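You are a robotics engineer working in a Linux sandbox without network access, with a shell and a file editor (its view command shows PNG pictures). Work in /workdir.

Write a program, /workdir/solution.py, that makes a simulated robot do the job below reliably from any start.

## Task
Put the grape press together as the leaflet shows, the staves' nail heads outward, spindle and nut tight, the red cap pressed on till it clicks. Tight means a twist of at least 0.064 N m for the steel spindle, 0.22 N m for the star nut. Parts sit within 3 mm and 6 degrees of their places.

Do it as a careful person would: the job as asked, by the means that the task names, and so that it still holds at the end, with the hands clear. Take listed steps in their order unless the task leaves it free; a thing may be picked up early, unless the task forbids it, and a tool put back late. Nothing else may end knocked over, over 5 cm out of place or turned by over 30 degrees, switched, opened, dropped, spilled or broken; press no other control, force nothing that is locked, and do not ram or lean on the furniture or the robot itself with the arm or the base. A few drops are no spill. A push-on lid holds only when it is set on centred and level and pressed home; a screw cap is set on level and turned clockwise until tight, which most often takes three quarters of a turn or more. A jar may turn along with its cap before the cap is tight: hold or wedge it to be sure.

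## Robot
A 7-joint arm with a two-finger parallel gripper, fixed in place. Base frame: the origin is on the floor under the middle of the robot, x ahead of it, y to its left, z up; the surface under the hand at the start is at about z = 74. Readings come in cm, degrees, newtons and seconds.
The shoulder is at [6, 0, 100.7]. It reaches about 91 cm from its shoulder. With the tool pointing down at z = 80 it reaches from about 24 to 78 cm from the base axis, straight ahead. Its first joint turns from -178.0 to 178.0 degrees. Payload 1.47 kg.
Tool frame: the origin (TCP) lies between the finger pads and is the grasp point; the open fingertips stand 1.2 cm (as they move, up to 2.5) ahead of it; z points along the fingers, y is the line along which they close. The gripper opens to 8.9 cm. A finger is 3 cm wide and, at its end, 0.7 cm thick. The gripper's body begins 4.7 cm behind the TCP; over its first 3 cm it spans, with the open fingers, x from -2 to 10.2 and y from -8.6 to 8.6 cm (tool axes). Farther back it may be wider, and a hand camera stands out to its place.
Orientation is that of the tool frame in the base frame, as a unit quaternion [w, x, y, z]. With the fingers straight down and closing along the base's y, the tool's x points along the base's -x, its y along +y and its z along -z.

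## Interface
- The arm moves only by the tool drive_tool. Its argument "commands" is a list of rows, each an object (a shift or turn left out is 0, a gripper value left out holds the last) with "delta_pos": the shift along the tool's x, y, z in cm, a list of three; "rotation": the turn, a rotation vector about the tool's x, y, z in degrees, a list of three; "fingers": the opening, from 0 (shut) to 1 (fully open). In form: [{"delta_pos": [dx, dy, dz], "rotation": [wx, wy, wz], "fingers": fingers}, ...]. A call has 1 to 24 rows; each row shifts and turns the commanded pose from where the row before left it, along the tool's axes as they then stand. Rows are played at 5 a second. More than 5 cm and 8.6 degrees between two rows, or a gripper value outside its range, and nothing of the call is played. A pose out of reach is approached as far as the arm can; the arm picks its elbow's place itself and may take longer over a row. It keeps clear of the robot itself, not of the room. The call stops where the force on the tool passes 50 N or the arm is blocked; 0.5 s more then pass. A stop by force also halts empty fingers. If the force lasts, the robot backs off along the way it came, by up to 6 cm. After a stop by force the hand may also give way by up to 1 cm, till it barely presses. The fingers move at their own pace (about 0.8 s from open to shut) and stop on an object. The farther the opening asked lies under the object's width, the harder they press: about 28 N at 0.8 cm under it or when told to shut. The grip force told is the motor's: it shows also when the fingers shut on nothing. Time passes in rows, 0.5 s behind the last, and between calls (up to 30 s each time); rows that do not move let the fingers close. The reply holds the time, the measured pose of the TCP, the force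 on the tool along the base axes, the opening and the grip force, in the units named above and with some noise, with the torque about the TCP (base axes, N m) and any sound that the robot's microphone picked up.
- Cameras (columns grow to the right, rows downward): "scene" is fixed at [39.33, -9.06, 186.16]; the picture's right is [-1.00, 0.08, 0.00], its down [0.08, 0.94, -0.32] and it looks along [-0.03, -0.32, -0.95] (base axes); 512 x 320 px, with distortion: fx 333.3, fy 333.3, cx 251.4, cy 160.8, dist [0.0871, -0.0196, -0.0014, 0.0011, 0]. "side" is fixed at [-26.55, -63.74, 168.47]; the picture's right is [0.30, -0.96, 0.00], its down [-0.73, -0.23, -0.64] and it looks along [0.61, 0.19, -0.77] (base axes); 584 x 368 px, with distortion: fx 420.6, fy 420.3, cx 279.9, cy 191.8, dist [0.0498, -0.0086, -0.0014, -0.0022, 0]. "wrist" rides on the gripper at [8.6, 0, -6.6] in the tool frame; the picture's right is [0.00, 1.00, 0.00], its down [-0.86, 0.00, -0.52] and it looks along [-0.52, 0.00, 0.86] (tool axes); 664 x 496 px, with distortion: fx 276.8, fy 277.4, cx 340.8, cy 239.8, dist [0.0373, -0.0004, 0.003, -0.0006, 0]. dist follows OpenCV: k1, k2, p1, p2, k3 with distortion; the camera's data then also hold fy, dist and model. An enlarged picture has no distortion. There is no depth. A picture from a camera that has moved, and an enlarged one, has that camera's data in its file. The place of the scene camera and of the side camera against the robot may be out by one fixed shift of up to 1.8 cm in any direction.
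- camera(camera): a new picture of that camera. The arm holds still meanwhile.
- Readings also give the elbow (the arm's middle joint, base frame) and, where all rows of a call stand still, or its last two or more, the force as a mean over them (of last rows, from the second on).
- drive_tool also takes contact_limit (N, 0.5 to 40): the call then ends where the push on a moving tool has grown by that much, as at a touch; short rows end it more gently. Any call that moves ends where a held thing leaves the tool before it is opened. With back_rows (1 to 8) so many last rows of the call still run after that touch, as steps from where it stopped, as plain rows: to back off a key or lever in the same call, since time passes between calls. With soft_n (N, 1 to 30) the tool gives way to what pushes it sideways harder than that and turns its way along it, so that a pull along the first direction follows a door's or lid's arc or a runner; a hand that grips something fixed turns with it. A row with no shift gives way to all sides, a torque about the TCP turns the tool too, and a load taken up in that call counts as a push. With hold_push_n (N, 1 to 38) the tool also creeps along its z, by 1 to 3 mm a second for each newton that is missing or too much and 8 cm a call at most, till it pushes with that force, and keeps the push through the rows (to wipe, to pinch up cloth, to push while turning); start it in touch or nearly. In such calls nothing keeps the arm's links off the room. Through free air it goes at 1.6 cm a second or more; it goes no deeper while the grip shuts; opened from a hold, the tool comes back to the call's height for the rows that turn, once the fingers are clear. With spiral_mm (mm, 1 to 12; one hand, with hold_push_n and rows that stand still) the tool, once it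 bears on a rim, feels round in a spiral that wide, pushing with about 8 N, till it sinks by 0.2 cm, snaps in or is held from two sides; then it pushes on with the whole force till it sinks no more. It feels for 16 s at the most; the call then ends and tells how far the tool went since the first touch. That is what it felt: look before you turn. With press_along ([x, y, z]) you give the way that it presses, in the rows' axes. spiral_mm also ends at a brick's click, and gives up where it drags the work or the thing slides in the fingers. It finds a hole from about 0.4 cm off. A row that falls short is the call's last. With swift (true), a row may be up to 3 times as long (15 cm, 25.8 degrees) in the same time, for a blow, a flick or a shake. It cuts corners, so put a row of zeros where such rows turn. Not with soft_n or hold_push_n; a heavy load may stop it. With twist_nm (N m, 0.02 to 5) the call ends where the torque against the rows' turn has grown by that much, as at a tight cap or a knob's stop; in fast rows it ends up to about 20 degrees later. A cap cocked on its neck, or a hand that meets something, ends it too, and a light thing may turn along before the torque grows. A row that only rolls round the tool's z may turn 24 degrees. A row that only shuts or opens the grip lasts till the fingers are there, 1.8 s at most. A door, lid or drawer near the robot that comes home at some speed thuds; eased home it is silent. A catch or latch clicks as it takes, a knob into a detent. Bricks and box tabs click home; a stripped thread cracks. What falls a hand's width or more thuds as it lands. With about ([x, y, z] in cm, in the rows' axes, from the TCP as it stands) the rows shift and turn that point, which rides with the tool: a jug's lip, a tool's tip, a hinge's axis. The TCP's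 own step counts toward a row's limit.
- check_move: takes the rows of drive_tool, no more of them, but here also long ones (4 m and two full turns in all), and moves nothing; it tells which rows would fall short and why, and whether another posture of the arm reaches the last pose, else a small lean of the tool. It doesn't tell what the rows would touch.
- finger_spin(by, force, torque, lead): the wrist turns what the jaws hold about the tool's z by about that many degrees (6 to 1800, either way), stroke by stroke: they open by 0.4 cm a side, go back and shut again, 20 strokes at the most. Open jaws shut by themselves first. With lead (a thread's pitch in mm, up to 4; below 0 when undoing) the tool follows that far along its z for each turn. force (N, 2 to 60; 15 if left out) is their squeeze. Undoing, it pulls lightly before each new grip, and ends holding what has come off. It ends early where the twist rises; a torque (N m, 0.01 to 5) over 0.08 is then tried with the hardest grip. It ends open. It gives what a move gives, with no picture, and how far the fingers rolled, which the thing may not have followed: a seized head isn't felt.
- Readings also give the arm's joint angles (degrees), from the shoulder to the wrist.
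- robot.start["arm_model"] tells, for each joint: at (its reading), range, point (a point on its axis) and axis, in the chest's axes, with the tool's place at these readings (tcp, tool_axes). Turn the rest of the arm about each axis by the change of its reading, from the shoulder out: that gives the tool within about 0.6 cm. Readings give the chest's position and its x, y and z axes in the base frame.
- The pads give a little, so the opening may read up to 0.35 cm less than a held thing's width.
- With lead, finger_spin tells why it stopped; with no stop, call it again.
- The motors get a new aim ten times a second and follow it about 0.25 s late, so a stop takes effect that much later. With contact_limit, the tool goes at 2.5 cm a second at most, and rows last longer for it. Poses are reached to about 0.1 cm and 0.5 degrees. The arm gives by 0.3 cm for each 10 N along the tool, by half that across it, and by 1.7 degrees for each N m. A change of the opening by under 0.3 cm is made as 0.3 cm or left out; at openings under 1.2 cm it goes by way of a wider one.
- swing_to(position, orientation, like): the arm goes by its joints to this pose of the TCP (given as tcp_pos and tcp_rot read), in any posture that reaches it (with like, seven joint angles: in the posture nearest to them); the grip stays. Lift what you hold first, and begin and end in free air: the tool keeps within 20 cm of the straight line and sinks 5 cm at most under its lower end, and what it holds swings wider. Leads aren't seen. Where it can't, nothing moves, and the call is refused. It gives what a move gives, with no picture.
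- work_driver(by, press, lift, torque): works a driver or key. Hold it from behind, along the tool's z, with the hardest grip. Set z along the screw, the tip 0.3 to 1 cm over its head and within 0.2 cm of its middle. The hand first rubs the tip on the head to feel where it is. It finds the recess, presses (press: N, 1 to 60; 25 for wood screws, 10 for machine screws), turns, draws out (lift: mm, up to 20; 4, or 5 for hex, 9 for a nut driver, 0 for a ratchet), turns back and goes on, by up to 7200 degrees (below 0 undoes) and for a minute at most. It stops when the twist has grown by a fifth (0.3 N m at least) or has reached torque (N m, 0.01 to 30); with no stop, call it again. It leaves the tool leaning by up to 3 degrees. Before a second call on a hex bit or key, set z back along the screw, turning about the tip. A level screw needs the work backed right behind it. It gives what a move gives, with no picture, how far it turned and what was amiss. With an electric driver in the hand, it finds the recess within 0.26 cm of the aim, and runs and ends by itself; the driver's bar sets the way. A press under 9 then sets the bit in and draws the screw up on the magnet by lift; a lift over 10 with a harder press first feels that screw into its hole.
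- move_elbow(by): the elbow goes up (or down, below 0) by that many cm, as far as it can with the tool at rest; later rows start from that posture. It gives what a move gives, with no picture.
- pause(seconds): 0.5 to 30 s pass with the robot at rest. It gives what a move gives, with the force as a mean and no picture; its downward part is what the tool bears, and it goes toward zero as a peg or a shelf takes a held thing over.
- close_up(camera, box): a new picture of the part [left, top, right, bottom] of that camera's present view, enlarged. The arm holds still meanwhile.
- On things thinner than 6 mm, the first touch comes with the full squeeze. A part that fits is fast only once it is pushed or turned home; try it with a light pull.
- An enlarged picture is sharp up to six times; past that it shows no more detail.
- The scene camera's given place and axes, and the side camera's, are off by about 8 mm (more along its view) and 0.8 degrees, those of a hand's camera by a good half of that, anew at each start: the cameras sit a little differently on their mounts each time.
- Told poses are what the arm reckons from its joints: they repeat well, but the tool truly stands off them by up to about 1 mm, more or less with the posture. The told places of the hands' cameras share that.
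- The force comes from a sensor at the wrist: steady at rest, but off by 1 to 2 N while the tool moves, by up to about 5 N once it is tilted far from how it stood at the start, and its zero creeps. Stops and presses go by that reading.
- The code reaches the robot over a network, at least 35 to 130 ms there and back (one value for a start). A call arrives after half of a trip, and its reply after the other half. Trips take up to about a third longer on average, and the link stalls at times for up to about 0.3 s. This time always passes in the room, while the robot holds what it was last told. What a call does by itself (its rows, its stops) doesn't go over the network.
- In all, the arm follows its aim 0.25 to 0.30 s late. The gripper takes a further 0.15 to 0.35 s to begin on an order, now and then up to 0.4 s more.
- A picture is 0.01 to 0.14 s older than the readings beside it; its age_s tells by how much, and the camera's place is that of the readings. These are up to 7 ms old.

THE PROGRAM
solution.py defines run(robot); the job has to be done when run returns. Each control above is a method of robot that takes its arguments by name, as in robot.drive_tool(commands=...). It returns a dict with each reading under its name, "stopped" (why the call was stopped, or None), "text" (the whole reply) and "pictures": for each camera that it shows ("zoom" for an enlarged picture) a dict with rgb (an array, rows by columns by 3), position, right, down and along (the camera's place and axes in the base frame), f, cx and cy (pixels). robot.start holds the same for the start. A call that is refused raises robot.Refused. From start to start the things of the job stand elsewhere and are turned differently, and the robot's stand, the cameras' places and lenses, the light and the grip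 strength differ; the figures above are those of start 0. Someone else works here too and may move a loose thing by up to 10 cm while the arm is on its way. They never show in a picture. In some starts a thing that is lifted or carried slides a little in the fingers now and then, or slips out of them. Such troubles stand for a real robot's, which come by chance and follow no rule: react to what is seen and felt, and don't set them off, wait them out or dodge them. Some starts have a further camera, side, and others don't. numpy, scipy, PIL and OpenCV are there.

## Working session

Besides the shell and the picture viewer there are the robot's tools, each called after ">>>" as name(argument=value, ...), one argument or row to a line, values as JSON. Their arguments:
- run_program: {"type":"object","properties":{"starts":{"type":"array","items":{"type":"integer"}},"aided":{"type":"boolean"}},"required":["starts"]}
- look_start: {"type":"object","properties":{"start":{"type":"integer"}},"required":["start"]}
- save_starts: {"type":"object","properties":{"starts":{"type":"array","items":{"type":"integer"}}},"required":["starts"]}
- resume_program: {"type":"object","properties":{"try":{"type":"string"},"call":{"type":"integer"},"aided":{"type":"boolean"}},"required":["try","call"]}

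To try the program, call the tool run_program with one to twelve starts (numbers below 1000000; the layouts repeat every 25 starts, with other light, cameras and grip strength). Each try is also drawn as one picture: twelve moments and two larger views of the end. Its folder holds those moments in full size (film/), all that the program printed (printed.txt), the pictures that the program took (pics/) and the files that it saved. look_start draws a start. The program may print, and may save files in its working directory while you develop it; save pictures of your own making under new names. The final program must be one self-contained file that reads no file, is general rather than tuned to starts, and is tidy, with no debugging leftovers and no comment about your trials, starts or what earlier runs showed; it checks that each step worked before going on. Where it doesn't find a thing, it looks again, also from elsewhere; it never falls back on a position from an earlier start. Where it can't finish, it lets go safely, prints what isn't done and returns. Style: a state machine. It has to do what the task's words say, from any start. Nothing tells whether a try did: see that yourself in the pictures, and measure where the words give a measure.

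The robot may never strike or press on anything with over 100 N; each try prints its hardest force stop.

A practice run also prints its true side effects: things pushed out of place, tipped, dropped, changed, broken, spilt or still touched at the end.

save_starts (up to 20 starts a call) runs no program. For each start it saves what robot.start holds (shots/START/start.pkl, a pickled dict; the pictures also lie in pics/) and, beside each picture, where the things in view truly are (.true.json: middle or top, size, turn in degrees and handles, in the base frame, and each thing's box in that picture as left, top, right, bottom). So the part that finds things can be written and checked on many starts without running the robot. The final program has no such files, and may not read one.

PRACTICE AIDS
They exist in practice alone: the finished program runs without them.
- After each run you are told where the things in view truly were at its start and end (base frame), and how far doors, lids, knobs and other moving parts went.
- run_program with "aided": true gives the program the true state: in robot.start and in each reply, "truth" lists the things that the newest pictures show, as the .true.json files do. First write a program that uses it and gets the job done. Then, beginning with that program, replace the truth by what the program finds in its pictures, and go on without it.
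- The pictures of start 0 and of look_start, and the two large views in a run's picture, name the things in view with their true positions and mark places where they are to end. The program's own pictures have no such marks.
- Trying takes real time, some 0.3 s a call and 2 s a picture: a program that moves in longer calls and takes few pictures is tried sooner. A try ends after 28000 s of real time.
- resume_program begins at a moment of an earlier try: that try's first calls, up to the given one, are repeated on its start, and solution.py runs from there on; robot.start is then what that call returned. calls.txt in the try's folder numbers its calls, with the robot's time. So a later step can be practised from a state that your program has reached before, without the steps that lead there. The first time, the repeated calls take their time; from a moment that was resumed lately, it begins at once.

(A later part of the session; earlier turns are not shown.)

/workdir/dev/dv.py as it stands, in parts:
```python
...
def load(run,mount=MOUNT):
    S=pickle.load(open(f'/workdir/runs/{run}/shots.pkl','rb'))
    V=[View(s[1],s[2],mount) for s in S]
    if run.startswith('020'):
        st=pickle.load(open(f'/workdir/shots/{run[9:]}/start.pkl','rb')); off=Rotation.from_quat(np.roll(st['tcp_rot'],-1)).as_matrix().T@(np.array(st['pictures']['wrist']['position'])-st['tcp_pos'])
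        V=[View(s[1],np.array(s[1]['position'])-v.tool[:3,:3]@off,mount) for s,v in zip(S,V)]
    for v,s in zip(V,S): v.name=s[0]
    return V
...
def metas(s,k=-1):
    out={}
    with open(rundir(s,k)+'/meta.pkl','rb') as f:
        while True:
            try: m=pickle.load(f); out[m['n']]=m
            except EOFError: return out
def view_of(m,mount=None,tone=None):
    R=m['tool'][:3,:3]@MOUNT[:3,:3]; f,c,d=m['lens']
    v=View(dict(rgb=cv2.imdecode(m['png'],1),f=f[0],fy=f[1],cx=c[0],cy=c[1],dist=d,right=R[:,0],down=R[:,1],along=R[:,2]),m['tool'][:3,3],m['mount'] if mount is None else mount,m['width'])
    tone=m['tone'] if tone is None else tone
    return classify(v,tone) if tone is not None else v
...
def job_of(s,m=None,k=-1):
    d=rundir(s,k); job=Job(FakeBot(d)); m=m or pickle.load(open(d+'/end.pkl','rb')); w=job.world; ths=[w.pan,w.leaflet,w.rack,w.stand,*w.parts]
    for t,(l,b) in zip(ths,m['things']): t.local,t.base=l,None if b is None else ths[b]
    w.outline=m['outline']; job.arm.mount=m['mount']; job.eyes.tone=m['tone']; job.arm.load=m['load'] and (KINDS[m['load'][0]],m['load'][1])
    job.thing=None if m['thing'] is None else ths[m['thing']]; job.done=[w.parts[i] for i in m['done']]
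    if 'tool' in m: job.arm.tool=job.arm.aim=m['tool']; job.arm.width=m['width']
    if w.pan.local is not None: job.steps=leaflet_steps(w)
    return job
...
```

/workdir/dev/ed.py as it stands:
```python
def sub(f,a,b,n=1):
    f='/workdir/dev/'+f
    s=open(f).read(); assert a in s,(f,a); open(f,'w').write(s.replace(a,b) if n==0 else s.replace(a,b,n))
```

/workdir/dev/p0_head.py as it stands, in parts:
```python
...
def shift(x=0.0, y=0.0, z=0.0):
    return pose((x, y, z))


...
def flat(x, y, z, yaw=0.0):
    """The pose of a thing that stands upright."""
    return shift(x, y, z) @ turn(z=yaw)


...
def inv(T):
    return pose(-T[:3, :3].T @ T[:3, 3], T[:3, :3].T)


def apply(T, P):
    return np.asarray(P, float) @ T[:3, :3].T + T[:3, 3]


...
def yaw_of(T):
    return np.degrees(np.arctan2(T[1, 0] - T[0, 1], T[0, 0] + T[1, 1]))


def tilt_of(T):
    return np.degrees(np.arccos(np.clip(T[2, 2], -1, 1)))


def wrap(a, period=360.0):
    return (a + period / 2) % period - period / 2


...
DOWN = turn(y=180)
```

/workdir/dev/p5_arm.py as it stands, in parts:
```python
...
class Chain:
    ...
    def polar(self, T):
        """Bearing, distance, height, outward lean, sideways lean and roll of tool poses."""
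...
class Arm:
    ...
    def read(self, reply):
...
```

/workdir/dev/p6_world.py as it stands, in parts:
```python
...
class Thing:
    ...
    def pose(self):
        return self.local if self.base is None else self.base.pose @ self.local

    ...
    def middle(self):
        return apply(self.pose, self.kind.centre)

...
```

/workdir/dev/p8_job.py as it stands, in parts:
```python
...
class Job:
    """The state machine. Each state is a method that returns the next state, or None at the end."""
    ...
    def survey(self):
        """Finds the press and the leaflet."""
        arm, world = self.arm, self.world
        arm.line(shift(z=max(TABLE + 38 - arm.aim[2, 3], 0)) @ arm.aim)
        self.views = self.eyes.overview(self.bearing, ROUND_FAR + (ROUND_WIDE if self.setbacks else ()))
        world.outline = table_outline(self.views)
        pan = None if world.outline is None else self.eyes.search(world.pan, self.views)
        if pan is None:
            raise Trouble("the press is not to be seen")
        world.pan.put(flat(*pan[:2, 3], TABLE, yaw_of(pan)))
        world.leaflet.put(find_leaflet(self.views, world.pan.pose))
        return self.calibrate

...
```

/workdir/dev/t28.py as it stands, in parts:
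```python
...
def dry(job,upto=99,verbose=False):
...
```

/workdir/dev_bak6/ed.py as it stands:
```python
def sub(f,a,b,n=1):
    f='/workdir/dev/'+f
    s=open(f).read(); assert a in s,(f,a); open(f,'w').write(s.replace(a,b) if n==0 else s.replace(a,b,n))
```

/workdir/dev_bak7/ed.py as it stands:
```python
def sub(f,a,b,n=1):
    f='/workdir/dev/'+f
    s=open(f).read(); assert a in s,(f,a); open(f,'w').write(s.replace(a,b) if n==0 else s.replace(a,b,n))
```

```bash
cd /workdir/dev; cat dv.py t28.py ev2.py pv.py; ls ../runs | tail -30; cat ../runs/036_start14/log.txt | tail -20
```

```text
import sys,pickle,os
D='/workdir/dev/'
for _f in sorted(os.listdir(D)):
    if _f[0]=='p' and _f[1].isdigit() and _f.endswith('.py'): exec(compile(open(D+_f).read(),D+_f,'exec'))
from mont import mont
np.set_printoptions(precision=3,suppress=True,linewidth=200)
def load(run,mount=MOUNT):
    S=pickle.load(open(f'/workdir/runs/{run}/shots.pkl','rb'))
    V=[View(s[1],s[2],mount) for s in S]
    if run.startswith('020'):
        st=pickle.load(open(f'/workdir/shots/{run[9:]}/start.pkl','rb')); off=Rotation.from_quat(np.roll(st['tcp_rot'],-1)).as_matrix().T@(np.array(st['pictures']['wrist']['position'])-st['tcp_pos'])
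        V=[View(s[1],np.array(s[1]['position'])-v.tool[:3,:3]@off,mount) for s,v in zip(S,V)]
    for v,s in zip(V,S): v.name=s[0]
    return V
def overlay(v,items,k=1,crop=None,covers=()):
    im=cv2.resize(v.rgb,None,fx=k,fy=k,interpolation=cv2.INTER_CUBIC)
    for mesh,T in items:
        t=Trace(v,mesh,inv(v.cam)@T,covers,most=1500)
        for u,a in zip(t.uv,t.along):
            p=(u+0.5)*k-0.5
            cv2.line(im,tuple(np.int32((p-a*k*0.7)*16)),tuple(np.int32((p+a*k*0.7)*16)),(0,255,255),1,cv2.LINE_AA,4)
    return im
def fit_shape(build,par,free,groups,mount_sigma=0,reaches=(.4,.3,.2,.12,.08,.05,.04,.04),verbose=True,psig=(1,1,0,0,0,5)):
    """groups: list of dict(views, T, name); build(name,par)->Mesh"""
    from scipy.optimize import least_squares
    ng=len(groups); x=np.zeros(len(free)+6*ng+6)
    sig=np.r_[[0.3]*len(free),np.concatenate([g.get('sig',psig) for g in groups]),np.ones(6)*mount_sigma]
    fr=np.nonzero(sig)[0]
    def state(x):
        p=dict(par); p.update({k:par[k]+x[i] for i,k in enumerate(free)})
        out=[];cache={}
        for gi,g in enumerate(groups):
            if g['name'] not in cache: cache[g['name']]=build(g['name'],p)
            m=cache[g['name']]; T=g['T']@nudge(x[len(free)+6*gi:])
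            for v in g['views']: out.append((v,m,inv(v.cam@nudge(x[-6:]))@T))
        return p,out
    for reach in reaches:
        tr=[Trace(*e,most=800).search(reach) for e in state(x)[1]]
        def err(x):
            o=[]
            for t,(v,m,T) in zip(tr,state(x)[1]):
                t.P=m.V[t.E[:,0]]*(1-t.t)+m.V[t.E[:,1]]*t.t; o.append(t.errors(T))
            return np.concatenate(o)
        e=err(x); J=np.stack([(err(x+1e-3*(np.arange(len(x))==i))-e)/1e-3 for i in fr],1)
        wt=np.concatenate([t.weight for t in tr]); wd=np.concatenate([np.full(len(t.weight),max(.8,t.reach/3)) for t in tr]); st=np.zeros(len(fr))
        for _ in range(6):
            w=.15*wt/(1+((e+J@st)/wd)**2)**2/wd**2
            H=J.T@(J*w[:,None])+np.diag(sig[fr]**-2.); st=-np.linalg.solve(H,J.T@(w*e)+x[fr]/sig[fr]**2)
        x[fr]+=st
    sp=np.zeros(len(x)); sp[fr]=np.sqrt(np.diag(np.linalg.inv(H)))
    e=err(x); p=state(x)[0]
    if verbose:
        print('inl',np.mean((abs(e)<1.2)&(wt>0)),'med',np.median(abs(e[wt>0])))
        print({k:(round(float(p[k]),3),round(float(sp[i]),3)) for i,k in enumerate(free)})
    Ts=[g['T']@nudge(x[len(free)+6*gi:]) for gi,g in enumerate(groups)]
    if verbose:
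        for T in Ts: print(T[:3,3],round(yaw_of(T),2),round(tilt_of(T),2))
        if mount_sigma: print('mount',x[-6:],sp[-6:])
    return p,Ts,x[-6:]
def ortho(v,T,x0,x1,y0,y1,res=40,grid=1):
    xs=np.arange(x0,x1,1/res); ys=np.arange(y1,y0,-1/res)
    P=np.dstack([*np.meshgrid(xs,ys),np.zeros((len(ys),len(xs)))])
    im=v.sample(v.rgb,v.project(apply(T,P))).copy()
    if grid:
        for x in np.arange(np.ceil(x0),x1,grid):
            for y in np.arange(np.ceil(y0),y1,grid):
                cv2.circle(im,(int((x-x0)*res),int((y1-y)*res)),2 if (x==0 or y==0) else 1,(0,255,255) if x%5 or y%5 else (255,255,0),-1)
    return im
def tri(obs):
    A=np.zeros((3,3));b=np.zeros(3)
    for v,uv in obs:
        d=unit(v.on_level([uv],0)[0]-v.cam[:3,3]); Pm=np.eye(3)-np.outer(d,d); A+=Pm;b+=Pm@v.cam[:3,3]
    p=np.linalg.solve(A,b); return p,[np.round(v.project(p)-uv,1) for v,uv in obs]
import json
def truth(s):
    th=json.load(open(f'/workdir/shots/{s}/pics/000_scene.true.json'))['things']; o={}
    for t in th: o.setdefault(t['name'],[]).append(flat(*t['centre'][:2],74,t['yaw']))
    return o
import glob
KINDS={k.name:k for k in (PAN,RACK,STAND,SPINDLE,GRID,STAVE,HOOP,BOARD,PLATE,NUT,CAP,CUP,SPOUT)}
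def rundir(s,k=-1):
    return '/workdir/runs/'+s if isinstance(s,str) else sorted(glob.glob(f'/workdir/runs/*_start{s}'))[k]
def metas(s,k=-1):
    out={}
    with open(rundir(s,k)+'/meta.pkl','rb') as f:
        while True:
            try: m=pickle.load(f); out[m['n']]=m
            except EOFError: return out
def view_of(m,mount=None,tone=None):
    R=m['tool'][:3,:3]@MOUNT[:3,:3]; f,c,d=m['lens']
    v=View(dict(rgb=cv2.imdecode(m['png'],1),f=f[0],fy=f[1],cx=c[0],cy=c[1],dist=d,right=R[:,0],down=R[:,1],along=R[:,2]),m['tool'][:3,3],m['mount'] if mount is None else mount,m['width'])
    tone=m['tone'] if tone is None else tone
    return classify(v,tone) if tone is not None else v
class FakeBot:
    Refused=ValueError
    def __init__(s,d): s.start=pickle.load(open(d+'/start.pkl','rb'))
def job_of(s,m=None,k=-1):
    d=rundir(s,k); job=Job(FakeBot(d)); m=m or pickle.load(open(d+'/end.pkl','rb')); w=job.world; ths=[w.pan,w.leaflet,w.rack,w.stand,*w.parts]
    for t,(l,b) in zip(ths,m['things']): t.local,t.base=l,None if b is None else ths[b]
    w.outline=m['outline']; job.arm.mount=m['mount']; job.eyes.tone=m['tone']; job.arm.load=m['load'] and (KINDS[m['load'][0]],m['load'][1])
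    job.thing=None if m['thing'] is None else ths[m['thing']]; job.done=[w.parts[i] for i in m['done']]
    if 'tool' in m: job.arm.tool=job.arm.aim=m['tool']; job.arm.width=m['width']
    if w.pan.local is not None: job.steps=leaflet_steps(w)
    return job
def crop(v,items,p,size=240,k=4):
    return cv2.getRectSubPix(overlay(v,items,k),(size,size),tuple(map(float,v.project(p)*k)))
RATED=[]; _l0=leaders
def leaders(kind,rated,count):
    if isinstance(rated,list): RATED[:]=[rated]
    return _l0(kind,rated,count)
def top(kind,n=3):
    R=RATED[0]
    return [([m for m,X in R if X is T][0],T) for T in _l0(kind,R,n)]
from dv import *
import time
RUNS={s:(f'023_start{s}' if s!=4 else '022_start4') for s in range(12)}
def fresh(s):
    M=metas(RUNS[s]); n=min(k for k in M if M[k]['state'] not in('survey','calibrate','identify'))
    job=job_of(RUNS[s],M[n]); job.restart=job.choose; w=job.world
    if s==3: w.parts[4].put(next(m['things'][8][0] for m in M.values() if m['things'][8][0] is not None))
    if s in (2,6,11):
        ns=[n for n in M if M[n]['state']=='examine' and M[n]['thing']==13][-3:]; j=job_of(RUNS[s],M[ns[-1]]); th=j.world.parts[9]
        w.parts[9].put(j.eyes.make_out(th,j.eyes.searcher(th,[view_of(M[n]) for n in ns]),[th.middle]))
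    return job
def dry(job,upto=99,verbose=False):
    w=job.world; c=w.chain; at=c.from_polar(job.bearing,40,112,31); out=[]
    while len(job.done)<min(upto,len(job.steps)):
        t=time.time()
        for p in w.parts: p.doubtful=False
        try:
            st=job.choose()
            while st.__name__ not in('approach','find','let_go','drag'): st=st()
            if st.__name__!='approach': out.append(st.__name__.upper()+' '+job.thing.kind.name); break
            p,th,seat=job.plan,job.thing,job.seat
            hover=w.hover(p.take,p.opening); w.route(hover,shift(z=max(w.lift(p.take,p.opening,w.points()),2))@p.take,p.opening)
            r=w.route(at,hover,p.opening)
            if th is w.pan: out.append(f'SLIDE {np.linalg.norm((p.leave-p.take)[:2,3]):.1f}'); th.put(p.target); job.moves=0; at=p.leave; continue
            th.put(None); load=(th.kind,inv(p.grip))
            r=w.route(shift(z=2)@p.take,shift(z=max(w.lift(p.leave,p.width,w.points(),load),seat.mouth+2))@p.leave,p.width,load)
            th.put(shift(z=-seat.travel)@p.target,seat.base); at=shift(z=6)@p.leave
            a,b=c.polar(p.take).round().astype(int),c.polar(p.leave).round().astype(int)
            out.append(th.kind.name.split()[-1][:4]+('' if seat.base is w.pan else '>'+(seat.base.kind.name if seat.base else '%d'%tilt_of(p.target)))+('~' if p.loose else '')+(f'(w{p.width:.1f} {a[3]},{a[4]}|{b[3]},{b[4]})' if verbose or max(abs(np.r_[a[3:5],b[3:5]]))>3 else '')+(f'[{time.time()-t:.0f}s]' if time.time()-t>6 else ''))
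            if seat.base is w.pan: job.done.append(th); job.moves=0
            if job.moves>5: out.append('LOOP'); break
        except Trouble as e: out.append(f'TROUBLE {e} [{time.time()-t:.0f}s]'); break
    return out
if __name__=='__main__':
  for n in map(int,sys.argv[1:]):
    t=time.time(); job=fresh(n); print(n,round(float(job.world.chain.distance(job.world.pan.pose)),1),' '.join(dry(job)).replace('stav stav stav stav stav','5st'),round(time.time()-t),flush=True)
"""compact: repeated tokens folded"""
import sys,re,subprocess
t=subprocess.run([sys.executable,'ev.py',*sys.argv[1:]],capture_output=True,text=True).stdout
for l in t.splitlines():
    l=re.sub(r'!(\d+):([^!]*)!',lambda m:'!'+''.join(w[0] for w in m[2].split()[:6]),l)
    l=l.replace('DROP@','@').replace('F E','FE').replace('**GAVE UP','**UP')
    for _ in range(2): l=re.sub(r'((?:\S+ ){1,7}?)(\1){2,}',lambda m:'(%s)x%d '%(m[1].strip(),len(m[0])//len(m[1])),l)
    print(l)
"""pv.py RUN:PIC,.. : whole pictures, half size unless S is set, with all known staves/parts drawn if O=1."""
from dv import *
ims=[]; S=float(os.environ.get('S',.62))
for a in sys.argv[1:]:
    r,ns=a.split(':'); M=metas(r)
    for n in map(int,ns.split(',')):
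        m=M[n]; v=view_of(m); w=job_of(r,m).world
        im=overlay(v,[(t.kind.mesh,t.pose) for t in w.known(w.leaflet,w.pan)] if os.environ.get('O') else [],1,covers=[])
        im=cv2.resize(im,None,fx=S,fy=S,interpolation=cv2.INTER_AREA); cv2.putText(im,f"{r[9:]} #{n} {m['state']}",(3,14),0,.5,(255,255,0),2); ims.append(im)
n=min(len(ims),1340//ims[0].shape[1]); ims+=[0*ims[0]]*(-len(ims)%n)
cv2.imwrite('/workdir/tmp/m.png',np.vstack([np.hstack(ims[i:i+n]) for i in range(0,len(ims),n)])[...,::-1])
032_start159
032_start160
032_start161
033_start175
033_start176
033_start177
033_start178
033_start179
033_start180
033_start181
033_start182
033_start183
033_start184
033_start185
033_start186
034_start12
034_start13
034_start14
034_start15
034_start16
034_start17
034_start18
034_start19
034_start20
034_start21
034_start22
034_start23
036_start14
036_start15
036_start22
0/0 [0] survey 
      pic 1 err [0. 0. 0.] q [ 49  -9 -10 114  -2  44   2]
      pic 2 err [0. 0. 0.] q [ 38 -10 -26 114  -7  45   4]
      pic 3 err [0. 0. 0.] q [ 66  -8   0 113   0  44   0]
15/22 [0] calibrate 
      pic 4 err [0. 0. 0.] q [ 55  19 -10  87   3  74  98]
      pic 5 err [0. 0. 0.] q [ 45   9   1 114   0  45   0]
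      pic 6 err [0. 0. 0.] q [ 41  18   7  87  -2  74 -99]
36/38 [0] gauge 
      stop stopped in row 8: the force on the tool changed by as much as was asked; the commanded pose now lies on the ro  [50.34 47.35 83.42] F [-0.1, -0.2, 1.0] M [-0.02, 0.03, 0.0] w 0.0
52/54 [0] identify excess -0.02
      pic 7 err [0. 0. 0.] q [ 45 -40  11 138  13  51 -10]
      pic 8 err [0. 0. 0.] q [ 17 -39   0 138  -1  50   0]
62/108 [0] choose 
```

```bash
cd /workdir/dev; cat p4_search.py | sed -n 1,320p
```

```text
# ---------------------------------------------------------------- finding things by colour and outline

MARKS = np.array([(9, 0, 8), (-9, 0, 8), (0, 9, 8), (0, -9, 8), (0, 0, 0)])
WIDE = (0.7, 0.5, 0.35, 0.25, 0.15, 0.1)
FINE = (0.25, 0.15, 0.1, 0.07)


def ramp(x, a, b):
    return np.clip((x - a) / (b - a), 0, 1)


def log_colours(view):
    return np.log(cv2.GaussianBlur(view.rgb.astype(np.float32), (0, 0), 1.0) + 8)


def table_tone(views):
    """The table's colour under this light: the greenest large part of the pictures."""
    L = np.vstack([log_colours(view)[20:300:2, ::2].reshape(-1, 3) for view in views])
    green = L @ (-0.5, 1, -0.5)
    return np.median(L[green > np.percentile(green, 65)], 0).astype(np.float32)


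def classify(view, tone):
    """How much each pixel looks like each material, and which pixels the hand leaves free."""
    r, g, b = np.moveaxis(log_colours(view) - tone, 2, 0)
    u, v, light = r - g, b - g, (r + g + b) / 3
    warm, cool = u - 0.1, v - 0.12
    green = ramp(u + v, 0.15, 0.07) * ramp(u, 0.2, 0.1) * ramp(u, -0.28, -0.16) * ramp(light, -1.3, -0.9)
    neutral = ramp(np.hypot(warm, cool), 0.26, 0.16) * ramp(u + v, 0.07, 0.15)
    wood = ramp(u, 0.08, 0.16) * ramp(u, 1.0, 0.75) * ramp(-cool - 0.55 * warm, 0.0, 0.1)
    oak = ramp(np.abs(u - 0.335 + 0.16 * v) / (0.02 + 0.06 * np.abs(v)), 1.35, 0.85) * ramp(v, -0.2, -0.32)
    dark = ramp(light, -0.45, -0.85) * ramp(np.hypot(warm, cool), 0.6, 0.4) * (1 - 0.6 * green)
    free = 1 - cv2.dilate(view.silhouette(view.hand, view.tool), np.ones((7, 7), np.uint8))
    view.colours = {
        "table": green, "grey": neutral * ramp(light, -1.3, -0.9), "white": neutral * ramp(light, -0.15, 0.15),
        "paper": neutral * ramp(light, -0.45, -0.15), "wood": wood, "oak": oak,
        "red": np.maximum(ramp(warm, 0.06, 0.2) * ramp(-cool - 0.55 * warm, 0.03, -0.05), ramp(u, 0.8, 1.0)),
        "black": np.maximum(dark, neutral * ramp(light, -0.15, -0.45)),
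        "blue": ramp(cool - warm, 0.2, 0.4) * ramp(v, 0.15, 0.3), "free": free.astype(np.float32)}
    return view


def plane_grid(middle, half, scale, z):
    steps = np.arange(-half, half + 1) / scale
    x, y = np.meshgrid(middle[0] + steps, middle[1] + steps)
    return np.dstack([x, y, np.full_like(x, z)])


def table_outline(views):
    """The corners of the green table top, as far as the pictures show it."""
    grid = plane_grid(np.mean([view.cam[:2, 3] for view in views], 0), 80, 1.0, TABLE)
    green = np.max([view.sample(view.colours["table"], uv) * view.inside(uv)
                    for view in views for uv in [view.project(grid)]], 0) > 0.6
    labels, count = ndimage.label(ndimage.binary_opening(green, iterations=2))
    if not count:
        return None
    sizes = ndimage.sum(green, labels, range(1, count + 1))
    keep = np.isin(labels, 1 + np.nonzero(sizes > 0.1 * sizes.max())[0])
    return cv2.convexHull(grid[keep, :2].astype(np.float32))


def find_leaflet(views, pan):
    """The pose of the leaflet that stands behind the press, from the line where it meets the table."""
    x, y = np.meshgrid(np.arange(-50, 51) / 2, np.arange(-6, 7) / 2)
    paper = (np.abs(x) < 21.5) & (y > 0)
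    kernel = (paper / paper.sum() - ~paper / (~paper).sum()).astype(np.float32)
    grid, best = plane_grid((0, 0), 110, 2.0, 0.3)[50:-50], (0.5, None)
    for yaw in range(-40, 41, 2):
        frame = pan @ flat(10, 22, 0, yaw)
        total, count = np.zeros((2, *grid.shape[:2]), np.float32)
        for view in views:
            uv = view.project(apply(frame, grid))
            seen = view.sample(view.colours["free"], uv) * view.inside(uv)
            total += seen * view.sample(view.colours["paper"] - view.colours["table"], uv)
            count += seen
        score = cv2.filter2D(total / np.maximum(count, 1), -1, kernel, borderType=cv2.BORDER_CONSTANT)
        if score.max() > best[0]:
            best = score.max(), frame @ shift(*grid.reshape(-1, 3)[score.argmax(), :2])
    return best[1]


class Search:
    """Looks for one kind of thing in pictures by matching its silhouette to the pixels of its colour.

    Things in `known`, as (kind, pose), are blanked out; of the pan and the rack, only what shows that colour.
    """

    def __init__(self, kind, views, known=()):
        self.kind, self.views = kind, views
        self.scale = float(np.clip(28 / kind.radius, 1.5, 7))
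        self.free = []
        for view in views:
            taken = np.zeros((view.h, view.w), np.uint8)
            for other, T in sorted(known, key=lambda entry: entry[0] in (PAN, RACK)):
                nearer = taken.copy()
                for _, mesh in other.skins[::-1]:
                    skin = view.silhouette(mesh, T) > nearer
                    nearer |= skin
                    if other not in (PAN, RACK) or view.colours[kind.colour][skin].sum() > 0.4 * skin.sum():
                        taken |= skin
            self.free.append(view.colours["free"] * (cv2.dilate(taken, np.ones((5, 5), np.uint8)) == 0))

    def seeds(self, height):
        """Middles of patches of the thing's colour on a level, strongest first."""
        found = []
        for view, free in zip(self.views, self.free):
            small = cv2.resize(view.colours[self.kind.colour] * free, None, fx=0.25, fy=0.25,
                               interpolation=cv2.INTER_AREA)
            size = 0.1 * min(self.kind.radius, 12) * view.f[0] / (view.cam[2, 3] - height)
            blurred = cv2.GaussianBlur(small, (0, 0), max(size, 0.8))
            rows, cols = np.nonzero((blurred == ndimage.maximum_filter(blurred, 5)) & (blurred > 0.05))
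            if len(rows):
                found += zip(blurred[rows, cols], view.on_level(np.c_[cols, rows] * 4 + 1.5, height))
        seeds = []
        for _, p in sorted(found, key=lambda f: -f[0]):
            if all(np.linalg.norm(p - q) > 0.5 * self.kind.radius + 0.5 for q in seeds):
                seeds.append(p)
        return seeds

    def best_views(self, middle):
        """The three pictures, with their free pixels, that show a place best."""
        patch = plane_grid(middle, 4, 4 / self.kind.radius, middle[2])

        def merit(pair):
            uv = pair[0].project(patch)
            shown = (pair[0].sample(pair[1], uv) * pair[0].inside(uv)).mean()
            return shown ** 2 / np.linalg.norm(pair[0].cam[:3, 3] - middle)

        return sorted(zip(self.views, self.free), key=merit)[-3:]

    def match(self, poses, window):
        """For poses with a common middle: the score of each at its best level shift, and the shifted pose."""
        middle, scale = apply(poses[0], self.kind.centre), self.scale
        half, slack = int((1.5 * self.kind.radius + 1) * scale), int(window * scale)
        grid = plane_grid(middle, half + slack, scale, middle[2])
        band = cv2.getStructuringElement(cv2.MORPH_ELLIPSE, (11, 11))
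        gain, seen = np.zeros((2, len(poses), 2 * slack + 1, 2 * slack + 1), np.float32)
        for view, free in self.best_views(middle):
            uv, eye = view.project(grid), view.cam[:3, 3]
            visible = view.sample(free, uv) * view.inside(uv)
            evidence = [view.sample(view.colours[colour], uv) * visible for colour, _ in self.kind.skins]
            for k, T in enumerate(poses):
                covered = np.zeros((2 * half + 1,) * 2, np.uint8)
                for (_, mesh), plane in zip(self.kind.skins[::-1], evidence[::-1]):
                    rays = apply(T, mesh.V) - eye
                    P = eye + rays * (middle[2] - eye[2]) / np.minimum(rays[:, 2:], -1)
                    mask = fill((P - middle)[:, :2] * scale + half, mesh, apply(inv(T), eye), covered.shape) > covered
                    covered |= mask
                    ring = cv2.dilate(mask.astype(np.uint8), band) > covered
                    kernel = (mask / max(mask.sum(), 1) - ring / max(ring.sum(), 1)).astype(np.float32)
                    gain[k] += cv2.matchTemplate(plane, kernel, cv2.TM_CCORR)
                    seen[k] += cv2.matchTemplate(visible, np.maximum(kernel, 0), cv2.TM_CCORR)
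        scores = gain / np.maximum(seen, 0.8 * len(self.kind.skins))
        found = []
        for T, score in zip(poses, scores):
            row, col = np.unravel_index(score.argmax(), score.shape)
            found.append((float(score.max()), shift((col - slack) / scale, (row - slack) / scale) @ T))
        return found

    def around(self, place, rests, window):
        """The best ways of lying near a place on a level, best first, as (score, pose)."""
        found = []
        for rest in rests:
            spins = [0] if self.kind.round and tilt_of(rest) % 179 < 1 else range(0, 360, 12)
            tried = sorted(self.match([flat(*place, a) @ rest for a in spins], window), key=lambda f: -f[0])
            for _, T in tried[:1] + [f for f in tried if self.kind.offset(f[1], tried[0][1])[1] > 60][:1]:
                middle, angles = apply(T, self.kind.centre), (-8, -4, 0, 4, 8) if len(spins) > 1 else (0,)
                near = [shift(*middle) @ turn(z=a) @ shift(*-middle) @ T for a in angles]
                found.append(max(self.match(near, 0.15 * self.kind.radius + 0.3), key=lambda f: f[0]))
        return sorted(found, key=lambda f: -f[0])

    def spun(self, T):
        """The hoop's pose, turned about its axis until its handles match best; any other thing's pose as it is."""
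        if self.kind is not HOOP:
            return T
        return max(self.match([T @ turn(z=a) for a in range(0, 180, 2)], 0), key=lambda f: f[0])[1]

    def hull(self, place, half, cell, ground):
        """A block of cells about a place: near 1 where all pictures show the thing's colour, -1 under the ground."""
        corner, size = np.array([place[0] - half, place[1] - half, TABLE - 3 * cell]), int(2 * half / cell) + 1
        ground = ground[(np.abs(ground - place)[:, :2] < half).all(1)]
        heights = np.full((size, size), TABLE)
        np.maximum.at(heights, tuple(np.int32((ground - corner)[:, :2] / cell).T), ground[:, 2])
        heights = ndimage.grey_erosion(ndimage.grey_closing(heights, 3), 3).reshape(-1, 1)
        layers = int((heights.max() - TABLE + 2 * self.kind.radius) / cell) + 4
        P = corner + cell * (np.moveaxis(np.indices((size, size, layers)), 0, -1).reshape(size * size, layers, 3) + 0.5)
        evidence = []
        for view, free in self.best_views(place):
            uv = view.project(P)
            colour = cv2.dilate(view.colours[self.kind.colour], np.ones((3, 3), np.uint8))
            shown = colour * free + (0.5 + 0.3 * colour) * (1 - free)
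            evidence.append(np.where(view.inside(uv), view.sample(shown, uv), 0.5))
        cells = np.where(P[..., 2] < heights - 0.3, -1, np.mean(evidence, 0) ** 2)
        return np.pad(cells.reshape(size, size, layers), 1), corner - cell

    def anyhow(self, place, window, ground, count):
        """Different poses at any slant near a place that keep best within the hull, found by trial and improvement."""
        kind, random = self.kind, np.random.default_rng(0)
        cell = (kind.radius + window) / 36
        hull, corner = self.hull(place, kind.radius + window, cell, ground)
        dots = kind.dots[random.permutation(len(kind.dots))[:100]] - kind.centre

        def score(spins, middles):
            cells = np.int32((dots @ spins.inv().as_matrix() + middles[:, None] - corner) / cell)
            return hull[tuple(np.moveaxis(cells.clip(0, np.array(hull.shape) - 1), -1, 0))].mean(1)

        odds = np.maximum(hull, 0).ravel() ** 4 + 1e-12
        starts = np.unravel_index(random.choice(hull.size, 6000, p=odds / odds.sum()), hull.shape)
        spins = Rotation.from_quat(random.normal(size=(6000, 4)))
        middles = corner + cell * np.transpose(starts) - spins.apply(random.choice(dots, 6000))
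        scores = score(spins, middles)
        for number, step in zip(np.geomspace(1200, 150, 120).astype(int), np.geomspace(0.3, 0.025, 120)):
            best = np.argsort(-scores)[:number]
            spins, middles, scores = spins[best], middles[best], scores[best]
            turned = Rotation.from_rotvec(random.normal(0, step, (number, 3))) * spins
            shifted = middles + random.normal(0, 0.4 * step * kind.radius, (number, 3))
            tried = score(turned, shifted)
            better = tried > scores
            spins = Rotation.from_quat(np.where(better[:, None], turned.as_quat(), spins.as_quat()))
            middles[better], scores[better] = shifted[better], tried[better]
        poses = [pose(middle, spin) @ shift(*-kind.centre) for middle, spin in zip(middles, spins.as_matrix())]
        return leaders(kind, zip(scores, poses), count)


def leaders(kind, rated, count):
    """Of (merit, pose) pairs, the best poses that differ clearly from each other."""
    poses = []
    for _, T in sorted(rated, key=lambda f: -f[0]):
        if len(poses) < count and all(gap > 1.0 or angle > 20 for gap, angle, _ in (kind.offset(T, U) for U in poses)):
            poses.append(T)
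    return poses


def fit_pose(mesh, T, views, sigma, reaches, covers=(), frame=None):
    """Refines a pose by the edges in the pictures. Covers, as (mesh, pose), may hide some of them.

    Sigma is in the axes of `frame`, or in the base axes about the thing's middle.
    Returns the pose and the share of its edges that the pictures bear out.
    """
    frame = shift(*apply(T, mesh.centre())) if frame is None else frame
    local = inv(frame) @ T
    eyes = [inv(view.cam) for view in views]
    hiding = [[(other, eye @ U) for other, U in [(view.hand, view.tool), *covers]] for view, eye in zip(views, eyes)]
    x, shares = fit_edges(sigma, lambda y: [(view, mesh, eye @ frame @ nudge(y) @ local, hidden)
                                            for view, eye, hidden in zip(views, eyes, hiding)], reaches)
    return frame @ nudge(x) @ local, float(np.mean(sorted(shares)[len(shares) // 2:]))


def in_sight(P, view, covers):
    """Those of the points that lie in a picture and are not hidden."""
    P = P[view.inside(view.project(P))]
    for other, U in [(view.hand, view.tool), *covers]:
        P = P[~other.hides(apply(inv(U), view.cam[:3, 3]), apply(inv(U), P))]
    return P


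def colour_share(kind, T, view, covers=()):
    """How much of the thing's visible surface has its colour in a picture."""
    P = in_sight(apply(T, kind.dots[::len(kind.dots) // 400 + 1]), view, covers)
    return float(view.sample(view.colours[kind.colour], view.project(P)[None]).mean()) if len(P) > 5 else 0.0


def nail_score(kind, T, views, covers):
    """From -1 to 1: whether the pictures show nail heads where a thing in this pose turns them to the camera."""
    scores = []
    for view in views if kind.nails else ():
        for p in in_sight(apply(T, kind.nails), view, covers):
            if unit(p - view.cam[:3, 3]) @ T[:3, 1] > 0.3:
                head, wood = (view.sample(view.soft, view.project(p + circle(r, 8) @ T[:3, (0, 2)].T)[None])[0]
                              for r in (0.1, 0.5))
                scores.append(2 * ramp(np.linalg.norm(np.median(head, 0) - np.median(wood, 0)), 12, 35) - 1)
    return sum(scores) / max(len(scores), 2)


def thread_score(kind, T, views, covers):
    """From -1 to 1: whether the spindle is darker where this pose has its long thread than at its other end."""
    scores = []
    for view in views if kind is SPINDLE else ():
        ends = [in_sight(apply(T, [(0, 0, z) for z in np.arange(low, low + 3.5, 0.25)]), view, covers)
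                for low in (1.5, 10.5)]
        if min(map(len, ends)) > 3 and abs(unit(ends[0][0] - view.cam[:3, 3]) @ T[:3, 2]) < 0.85:
            shank, thread = (view.sample(view.rgb, view.project(P)[None]).mean() + 1 for P in ends)
            scores.append(np.clip(4 * np.log(shank / thread), -1, 1))
    return sum(scores) / max(len(scores), 2)


def calibrate(views, pan):
    """The wrist camera's pose on the hand, and the pan's pose, from pictures of the pan."""
    sightings = []
    for view in views:
        start = Search(PAN, [view]).match([pan], 2.5)[0][1]
        ray = unit(apply(start, (0, 0, 7)) - view.cam[:3, 3])
        T, share = max((fit_pose(PAN.mesh, shift(*ray * d) @ start, [view], (1, 1, 1, 0.7, 0.7, 2), WIDE)
                        for d in (-1.4, -0.7, 0, 0.7, 1.4)), key=lambda f: f[1])
        if share > 0.62:
            sightings.append((view.tool, apply(inv(view.cam) @ T, MARKS)))

    if len(sightings) < 4:
        return None

    def errors(x):
        marks = apply(pan @ flat(x[6], x[7], 0, x[8]), MARKS)
        gaps = [apply(tool @ MOUNT @ nudge(x), seen) - marks for tool, seen in sightings]
        return np.r_[np.ravel(gaps) / 0.08, x[:6] / 0.5]

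    x = least_squares(errors, np.zeros(9), loss="soft_l1").x
    return MOUNT @ nudge(x), pan @ flat(x[6], x[7], 0, x[8])
```

```bash
cd /workdir/dev; cat > t51.py <<'E'
from t28 import *
for r in sys.argv[1:]:
    job=job_of(r); job.restart=job.choose; w=job.world
    print(r,'pan',w.chain.polar(w.pan.pose@DOWN).round(1),yaw_of(w.pan.pose))
    for t in [w.leaflet,w.rack,w.stand,*w.parts[:10]]:
        print('  ',t.kind.name,None if t.local is None else (t.middle.round(1),w.chain.polar(shift(*t.middle)@DOWN)[:2].round(), apply(inv(w.pan.pose),t.middle).round(1),round(tilt_of(t.pose))))
    print(' '.join(dry(job)))
E
time python t51.py 036_start14 036_start15 036_start22
```

```text
036_start14 pan [ 46.8  64.8  74.   -0.   -0.  -89.6] -43.57305401381135
   leaflet (array([84.5, 50.3, 83.9]), array([33., 93.]), array([22.6, 25.7,  9.9]), 0)
   rack (array([23.2, 53.8, 75. ]), array([72., 56.]), array([-24.2, -14. ,   1. ]), 0)
   stand (array([70.8,  8.1, 75.3]), array([ 7., 65.]), array([ 41.8, -14.4,   1.3]), 0)
   spindle (array([70.8,  8.1, 82.5]), array([ 7., 65.]), array([ 41.8, -14.4,   8.5]), 0)
   drain grid (array([74.2, 30.5, 74.8]), array([24., 75.]), array([28.8,  4.2,  0.8]), 0)
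   pressing board (array([84.3, 11.8, 76.5]), array([ 9., 79.]), array([49.1, -2.3,  2.5]), 0)
   pressing board (array([67.8, 21.7, 76.5]), array([19., 65.]), array([30.3, -6.6,  2.5]), 0)
   hoop (array([34.1, 35.2, 74.7]), array([51., 45.]), array([ -3.5, -20. ,   0.7]), 0)
   cup (array([57.9, 13.7, 76.1]), array([15., 54.]), array([ 28.6, -19.2,   2.1]), 0)
   thrust plate (array([49.1, 18.6, 74.5]), array([23., 47.]), array([ 18.8, -21.7,   0.5]), 0)
   star nut (array([61.5,  4.1, 75.1]), array([ 4., 56.]), array([ 37.9, -23.7,   1.1]), 0)
   cap (array([46.4, 11.9, 74.8]), array([16., 42.]), array([ 21.6, -28.4,   0.8]), 0)
   spout (array([55.3, 65.2, 75.4]), array([53., 82.]), array([-8.8, 16.3,  1.4]), 23)Traceback (most recent call last):
  File "/workdir/dev/t51.py", line 7, in <module>
    print(' '.join(dry(job)))
                   ~~~^^^^^
  File "/workdir/dev/t28.py", line 19, in dry
    while st.__name__ not in('approach','find','let_go','drag'): st=st()
                                                                    ~~^^
  File "/workdir/dev/p8_job.py", line 269, in examine
    self.arm.fingers(FULL_OPENING)
    ~~~~~~~~~~~~~~~~^^^^^^^^^^^^^^
  File "/workdir/dev/p5_arm.py", line 182, in fingers
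    self.read(self.robot.drive_tool(commands=[{"fingers": float(np.clip(width / FULL_OPENING, 0, 1))}]))
              ^^^^^^^^^^^^^^^^^^^^^
AttributeError: 'FakeBot' object has no attribute 'drive_tool'

real	0m29.730s
user	0m28.763s
sys	0m0.126s
```

```bash
cd /workdir/dev; O=1 S=.66 python pv.py 036_start14:1,7 036_start15:1,7 036_start22:1,7
```

```text
(no output)
```

View /workdir/tmp/m.png

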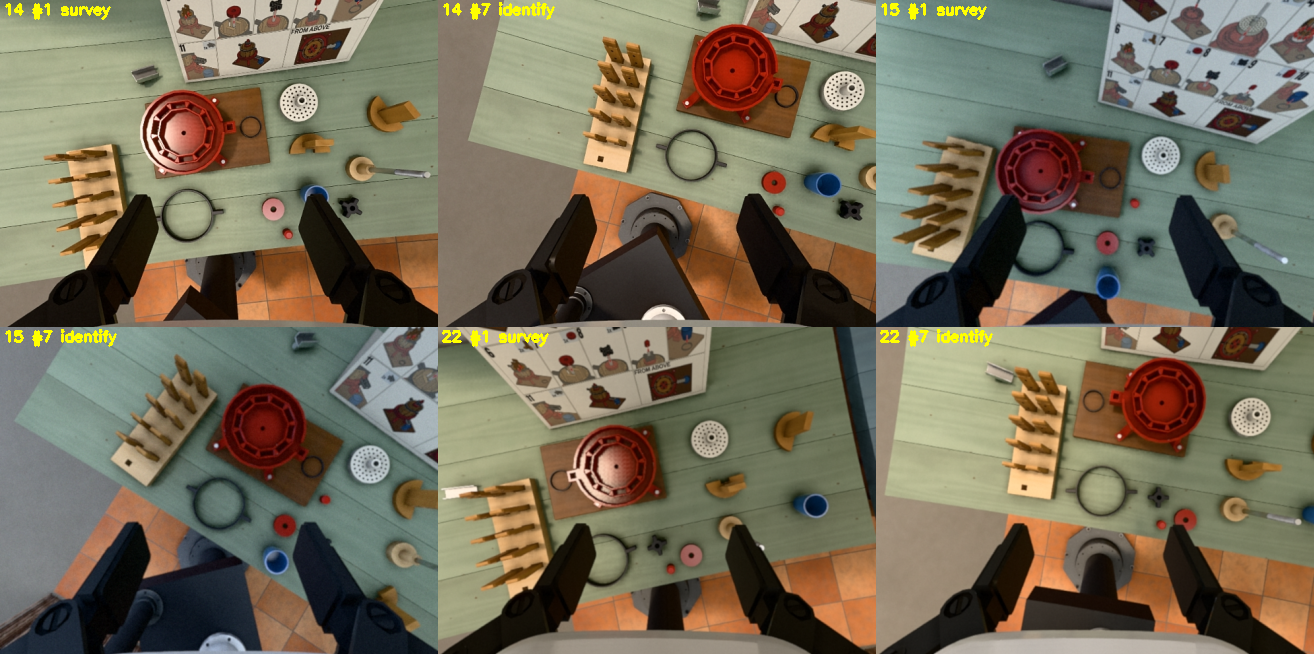

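```bash
cd /workdir/dev; python - <<'E'
from ed import sub
sub('t28.py',"            while st.__name__ not in('approach','find','let_go','drag'): st=st()",
"""            while st.__name__ not in('approach','find','let_go','drag'):
                if st.__name__=='examine': job.examined=job.thing; job.thing.doubtful=False; st=job.choose
                st=st()""")
E
(time python t51.py 036_start14 | tail -1) 2>&1 & (time python t51.py 036_start15 036_start22) 2>&1; wait
```

```text
hoop>0 SLIDE 4.0 spin grid(w2.2 35,-9|36,-1)[8s] stav stav stav stav stav stav stav stav stav stav hoop boar boar(w4.0 28,-12|30,-1) plat nut cap cup DRAG spout

real	0m42.908s
user	0m36.641s
sys	0m0.148s
036_start15 pan [ 68.   57.3  74.   -0.   -0.  -68.9] -43.0372690973619
   leaflet (array([70.8, 52.1, 83.9]), array([39., 83.]), array([32.3, 28.8,  9.9]), 0)
   rack (array([ 5. , 60.2, 75. ]), array([91., 60.]), array([-21.2, -10.2,   1. ]), 0)
   stand (array([55.7, 16.1, 75.3]), array([18., 52.]), array([45.9, -7.8,  1.3]), 0)
   spindle (array([55.7, 16.1, 82.5]), array([18., 52.]), array([45.9, -7.8,  8.5]), 0)
   drain grid (array([53. , 39.6, 74.9]), array([40., 61.]), array([27.9,  7.6,  0.9]), 0)
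   pressing board (array([60.4, 29.5, 76.5]), array([28., 62.]), array([40.2,  5.2,  2.5]), 0)
   pressing board (array([47.7,  5. , 76.5]), array([ 7., 42.]), array([ 47.6, -21.3,   2.5]), 0)
   hoop (array([13.8, 38.5, 74.7]), array([79., 39.]), array([  0. , -20. ,   0.7]), 0)
   cup (array([24.3, 22.1, 76.1]), array([50., 29.]), array([ 18.9, -24.8,   2.1]), 0)
   thrust plate (array([29.2, 29.1, 74.5]), array([51., 37.]), array([ 17.7, -16.4,   0.5]), 0)
   star nut (array([36.7, 22.8, 75.1]), array([37., 38.]), array([ 27.4, -15.9,   1.1]), 0)
   cap (array([40.7, 33.3, 74.8]), array([44., 48.]), array([23.2, -5.5,  0.8]), 0)
   spout (array([43.6, 73. , 75.4]), array([63., 82.]), array([-1.7, 25.6,  1.4]), 23)
spin grid(w2.2 35,6|36,-1)[16s] stav stav stav stav stav stav stav stav stav stav hoop boar boar plat nut cap cup DRAG spout
036_start22 pan [-3. 64. 74. -0.  0. 88.] 88.98988077430079
   leaflet (array([25.6, 41.4, 83.9]), array([65., 46.]), array([44. , 45.1,  9.9]), 0)
   rack (array([57.9, 25.1, 75. ]), array([26., 58.]), array([28.2, 12.5,  1. ]), 0)
   stand (array([ 48.9, -27.8,  75.3]), array([-33.,  51.]), array([-24.8,  20.6,   1.3]), 0)
   spindle (array([ 48.9, -27.8,  82.5]), array([-33.,  51.]), array([-24.8,  20.6,   8.5]), 0)
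   drain grid None
   pressing board (array([ 70.6, -47.1,  76.5]), array([-36.,  80.]), array([-43.7,  -1.4,   2.5]), 0)
   pressing board (array([ 59.5, -29. ,  76.5]), array([-28.,  61.]), array([-25.9,  10. ,   2.5]), 0)
   hoop (array([47.8,  6.9, 74.7]), array([ 9., 42.]), array([ 9.9, 22.3,  0.7]), 0)
   cup (array([ 51. , -47.5,  76.1]), array([-46.,  65.]), array([-44.4,  18.1,   2.1]), 0)
   thrust plate (array([ 44. , -16.3,  74.5]), array([-23.,  41.]), array([-13.4,  25.7,   0.5]), 0)
   star nut (array([48.6, -8.1, 75.1]), array([-11.,  43.]), array([-5.1, 21.3,  1.1]), 0)
   cap (array([88.1,  9.1, 74.8]), array([ 6., 83.]), array([ 12.8, -17.9,   0.8]), 0)
   spout (array([86. , -9.3, 75.2]), array([-7., 81.]), array([ -5.7, -16.2,   1.2]), 90)
SLIDE 3.3 spin FIND drain grid

real	0m46.198s
user	0m39.083s
sys	0m0.355s
```

```bash
cd /workdir/dev; cat > t52.py <<'E'
from dv import *
for s in range(24):
    st=pickle.load(open(f'/workdir/shots/{s}/start.pkl','rb'))
    class B: start=st; Refused=ValueError
    job=Job(B); c=job.arm.chain
    th={}
    for cam in ('scene','side','wrist'):
        f=f'/workdir/shots/{s}/pics/000_{cam}.true.json'
        if os.path.exists(f):
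            for t in json.load(open(f))['things']: th.setdefault(t['name'],t)
    if s==0: print(list(th))
    F=flat(*c.shoulder[:2],0,job.bearing-90)
    o=[]
    for n,t in th.items():
        if any(k in n for k in('leaflet','pan','spout','rack','press b' )) :
            p=apply(inv(F),t.get('centre',t.get('top')))
            o.append(f"{n[:8]} {p[0]:.0f},{p[1]:.0f} y{wrap(t.get('yaw',0)-job.bearing+90):.0f}")
    print(s,round(job.bearing),' | '.join(o), 'q',np.round(st['joint angles']).astype(int), 'roll',round(c.polar(job.arm.tool)[5]))
E
python t52.py
```

```text
['press pan', 'oak stave', 'drain grid', 'iron hoop', 'pressing board', 'thrust plate']
0 -57 press pa -14,61 y13 q [-41 -16  25 124   7  71 161] roll 167
1 39 press pa -3,69 y1 q [  75    5    0   89    0   85 -104] roll -105
2 -11 press pa -15,60 y6 q [  62  -32  -28  126  -15   83 -141] roll -156
3 32 press pa -13,59 y6 q [  51  -19  -38  123  -12   72 -161] roll -172
4 9 press pa 2,52 y-13 q [  51  -13  -18  122   -4   71 -145] roll -148
5 46 press pa -5,64 y-0 q [  42    2    2  100    0   78 -136] roll -136
6 -11 press pa -11,55 y14 q [-37 -18  11 126   4  72 153] roll 156
7 -14 press pa -7,54 y7 q [-43  -9   2 121   0  68 138] roll 138
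8 -7 press pa -9,62 y6 q [  90  -36  -59  116  -30   85 -141] roll -167
9 51 press pa -4,58 y-5 q [  69  -37  -35  123  -20   88 -140] roll -161
10 49 press pa -6,67 y-0 q [  45    2    1  100    0   78 -134] roll -134
11 24 press pa -9,61 y23 q [  57    0    0  111    0   69 -123] roll -123
12 -3 press pa -4,64 y4 q [-74   2  31  97  -1  81 138] roll 137
13 -20 press pa -6,55 y8 q [  79  -43  -50  125  -32   87 -140] roll -171
14 38 press pa -5,65 y8 q [  65  -16  -32  122   -8   72 -143] roll -150
15 55 press pa -8,55 y-8 q [  64   -8    0  105    0   83 -116] roll -116
16 -12 press pa -12,59 y13 q [  24    1    9  110    0   69 -147] roll -147
17 -5 press pa 4,59 y12 q [  75  -20  -45  124  -15   71 -143] roll -156
18 -31 press pa -17,59 y32 q [  86  -32  -56  110  -26   90 -145] roll -169
19 1 press pa 0,64 y-15 q [-58   2  14 100   0  78 136] roll 136
20 34 press pa -10,60 y6 q [  80  -41  -57  112  -33   93 -151] roll 178
21 61 press pa 2,63 y-15 q [ 96  -2   1 101   0  82 -83] roll -83
22 -13 press pa -16,62 y-168 q [  41  -12    3  107    0   84 -137] roll -136
23 46 press pa -5,59 y-9 q [  50  -30    0  136    0   74 -130] roll -130
```

```bash
cd /workdir/dev; cp -r ../dev ../dev_bak8; python - <<'E'
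from ed import sub
sub('p4_search.py','''def find_leaflet(views, pan):
    """The pose of the leaflet that stands behind the press, from the line where it meets the table."""''',
'''def find_leaflet(views, pan, bearing):
    """The pose of the leaflet that stands behind the press, from the line where it meets the table."""''')
sub('p4_search.py','''    for yaw in range(-40, 41, 2):
        frame = pan @ flat(10, 22, 0, yaw)''','''    for yaw in range(-60, 61, 2):
        frame = flat(*pan[:3, 3], bearing - 90) @ flat(5, 22, 0, yaw)''')
s=open('p8_job.py').read(); s=s.replace("find_leaflet(self.views, world.pan.pose)","find_leaflet(self.views, world.pan.pose, self.bearing)"); open('p8_job.py','w').write(s)
E
cat t50.py; cat > t53.py <<'E'
from dv import *
for r in sys.argv[1:]:
    M=metas(r); ns=[n for n in M if M[n]['state'] in('survey','identify')]; after=[n for n in M if n>max(ns)]
    job=job_of(r,M[after[0]] if after else None); w=job.world
    V=[view_of(M[n],job.arm.mount,job.eyes.tone) for n in ns]
    L=find_leaflet(V,w.pan.pose,job.bearing); F=flat(*w.pan.pose[:3,3],job.bearing-90)
    D=inv(w.leaflet.pose)@L; A=inv(F)@L
    print(r,'new',A[:2,3].round(),round(yaw_of(A)),'diff',D[:2,3].round(1),round(yaw_of(D),1),flush=True)
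E
python t53.py 036_start14 036_start15 036_start22 033_start17{5,6,7,8,9} & python t53.py 033_start18{0,1,2,3,4,5,6}; wait
```

```text
"""Replays identify: rank of the winning seed, its merit, and the best merit elsewhere."""
from dv import *
import time
for d in sys.argv[1:]:
    r=os.path.basename(d)
    try: M=metas(r); n0=min(n for n in M if M[n]['state'] not in('survey','calibrate','gauge','identify'))
    except Exception as ex: continue
    job=job_of(r,M[n0]); w=job.world; e=job.eyes; t=time.time()
    views=[view_of(M[n],M[n0]['mount'],M[n0]['tone']) for n in sorted(M) if n<n0 and M[n]['state'] in('survey','identify')]
    old={th:(None if th.local is None else th.pose) for th in [w.rack,w.stand,*w.parts]}
    for th in old: th.put(None)
    out=[]
    P=w.pan.pose; w.pan.put(None); T=e.search(w.pan,views[:3]); w.pan.put(P)
    if T is None or np.linalg.norm((T-P)[:2,3])>1.5: out.append('PAN!')
    for th in [w.rack,*w.parts[1:4],w.stand,*w.parts[4:10]]:
        ways=None if th.kind is SPOUT else 1
        s=e.searcher(th,views); kind=s.kind; seeds=e.seeds(th,s)[:9]
        found=[(k,)+f for k,p in enumerate(seeds) for f in s.around((p[0],p[1],w.level(p) if th in w.parts else TABLE),kind.rests[:ways],0.7*kind.radius+1)]
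        R=[]
        for k,score,T in sorted(found,key=lambda f:-f[1])[:4+len(kind.rests[:ways])]:
            shown=[v for v,_ in s.best_views(apply(T,kind.centre))]
            T,sh=fit_pose(kind.mesh,T,shown,(1,1,.05,.1,.1,5),WIDE,e.covers(kind,T,th))
            R.append((score+sh,k,T))
        if not R: out.append(kind.name[:5]+' NONE'); continue
        m,k,T=max(R,key=lambda f:f[0]); T=s.spun(T)
        k=min(kk for mm,kk,U in R if np.linalg.norm((U-T)[:2,3])<1.5)
        other=max([mm for mm,kk,U in R if np.linalg.norm(apply(U,kind.centre)-apply(T,kind.centre))>kind.radius+1],default=0)
        th.put(T)
        if th is w.rack:
            for st,slot in zip(w.parts[10:],SLOTS): st.put(T@slot,th)
        if th is w.stand: w.parts[0].put(T@shift(z=.8),th)
        gap=min(np.linalg.norm(apply(U,kind.centre)-apply(T,kind.centre)) for o,U in old.items() if o.kind is th.kind and U is not None) if old[th] is not None else 99
        if k>1 or m<1.15 or (other>m-0.35 and th is not w.parts[2]) or gap>1.5: out.append(f'{kind.name.split()[-1]} k{k} {m:.2f}/{other:.2f}'+(f' GAP{gap:.0f}' if gap>1.5 else ''))
    print(r,' | '.join(out),f'({time.time()-t:.0f}s)',flush=True)
033_start180 new [29. 13.] -6 diff [-0.   0.1] 0.2
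036_start14 new [20. 16.] 6 diff [-0.5  0. ] -0.0
036_start15 new [33. 12.] -14 diff [0.4 0.1] -0.1
033_start181 new [17. 18.] 10 diff [-0.2  0.2] -0.0
036_start22 new [ 2. 15.] 14 diff [-48.6 -46.8] -177.7
033_start182 new [17. 22.] 14 diff [0.4 0.3] 1.0
033_start175 new [23. 23.] 10 diff [-0.2  0. ] -1.7
033_start183 new [22. 19.] 4 diff [ 0.3 -0.2] 0.9
033_start176 new [15. 18.] 2 diff [0.  0.2] -0.8
033_start184 new [16. 14.] -26 diff [-0.1  0. ] -0.3
033_start177 new [23. 16.] 4 diff [-0.1  0.1] -0.5
033_start185 new [24. 16.] -2 diff [0.2 0.1] -0.5
033_start178 new [17. 19.] 18 diff [ 0.1 -0.2] -0.3
033_start186 new [20. 23.] 22 diff [0.2 0.4] 0.7
033_start179 new [25. 15.] -6 diff [-0.1 -0.1] 0.7
```

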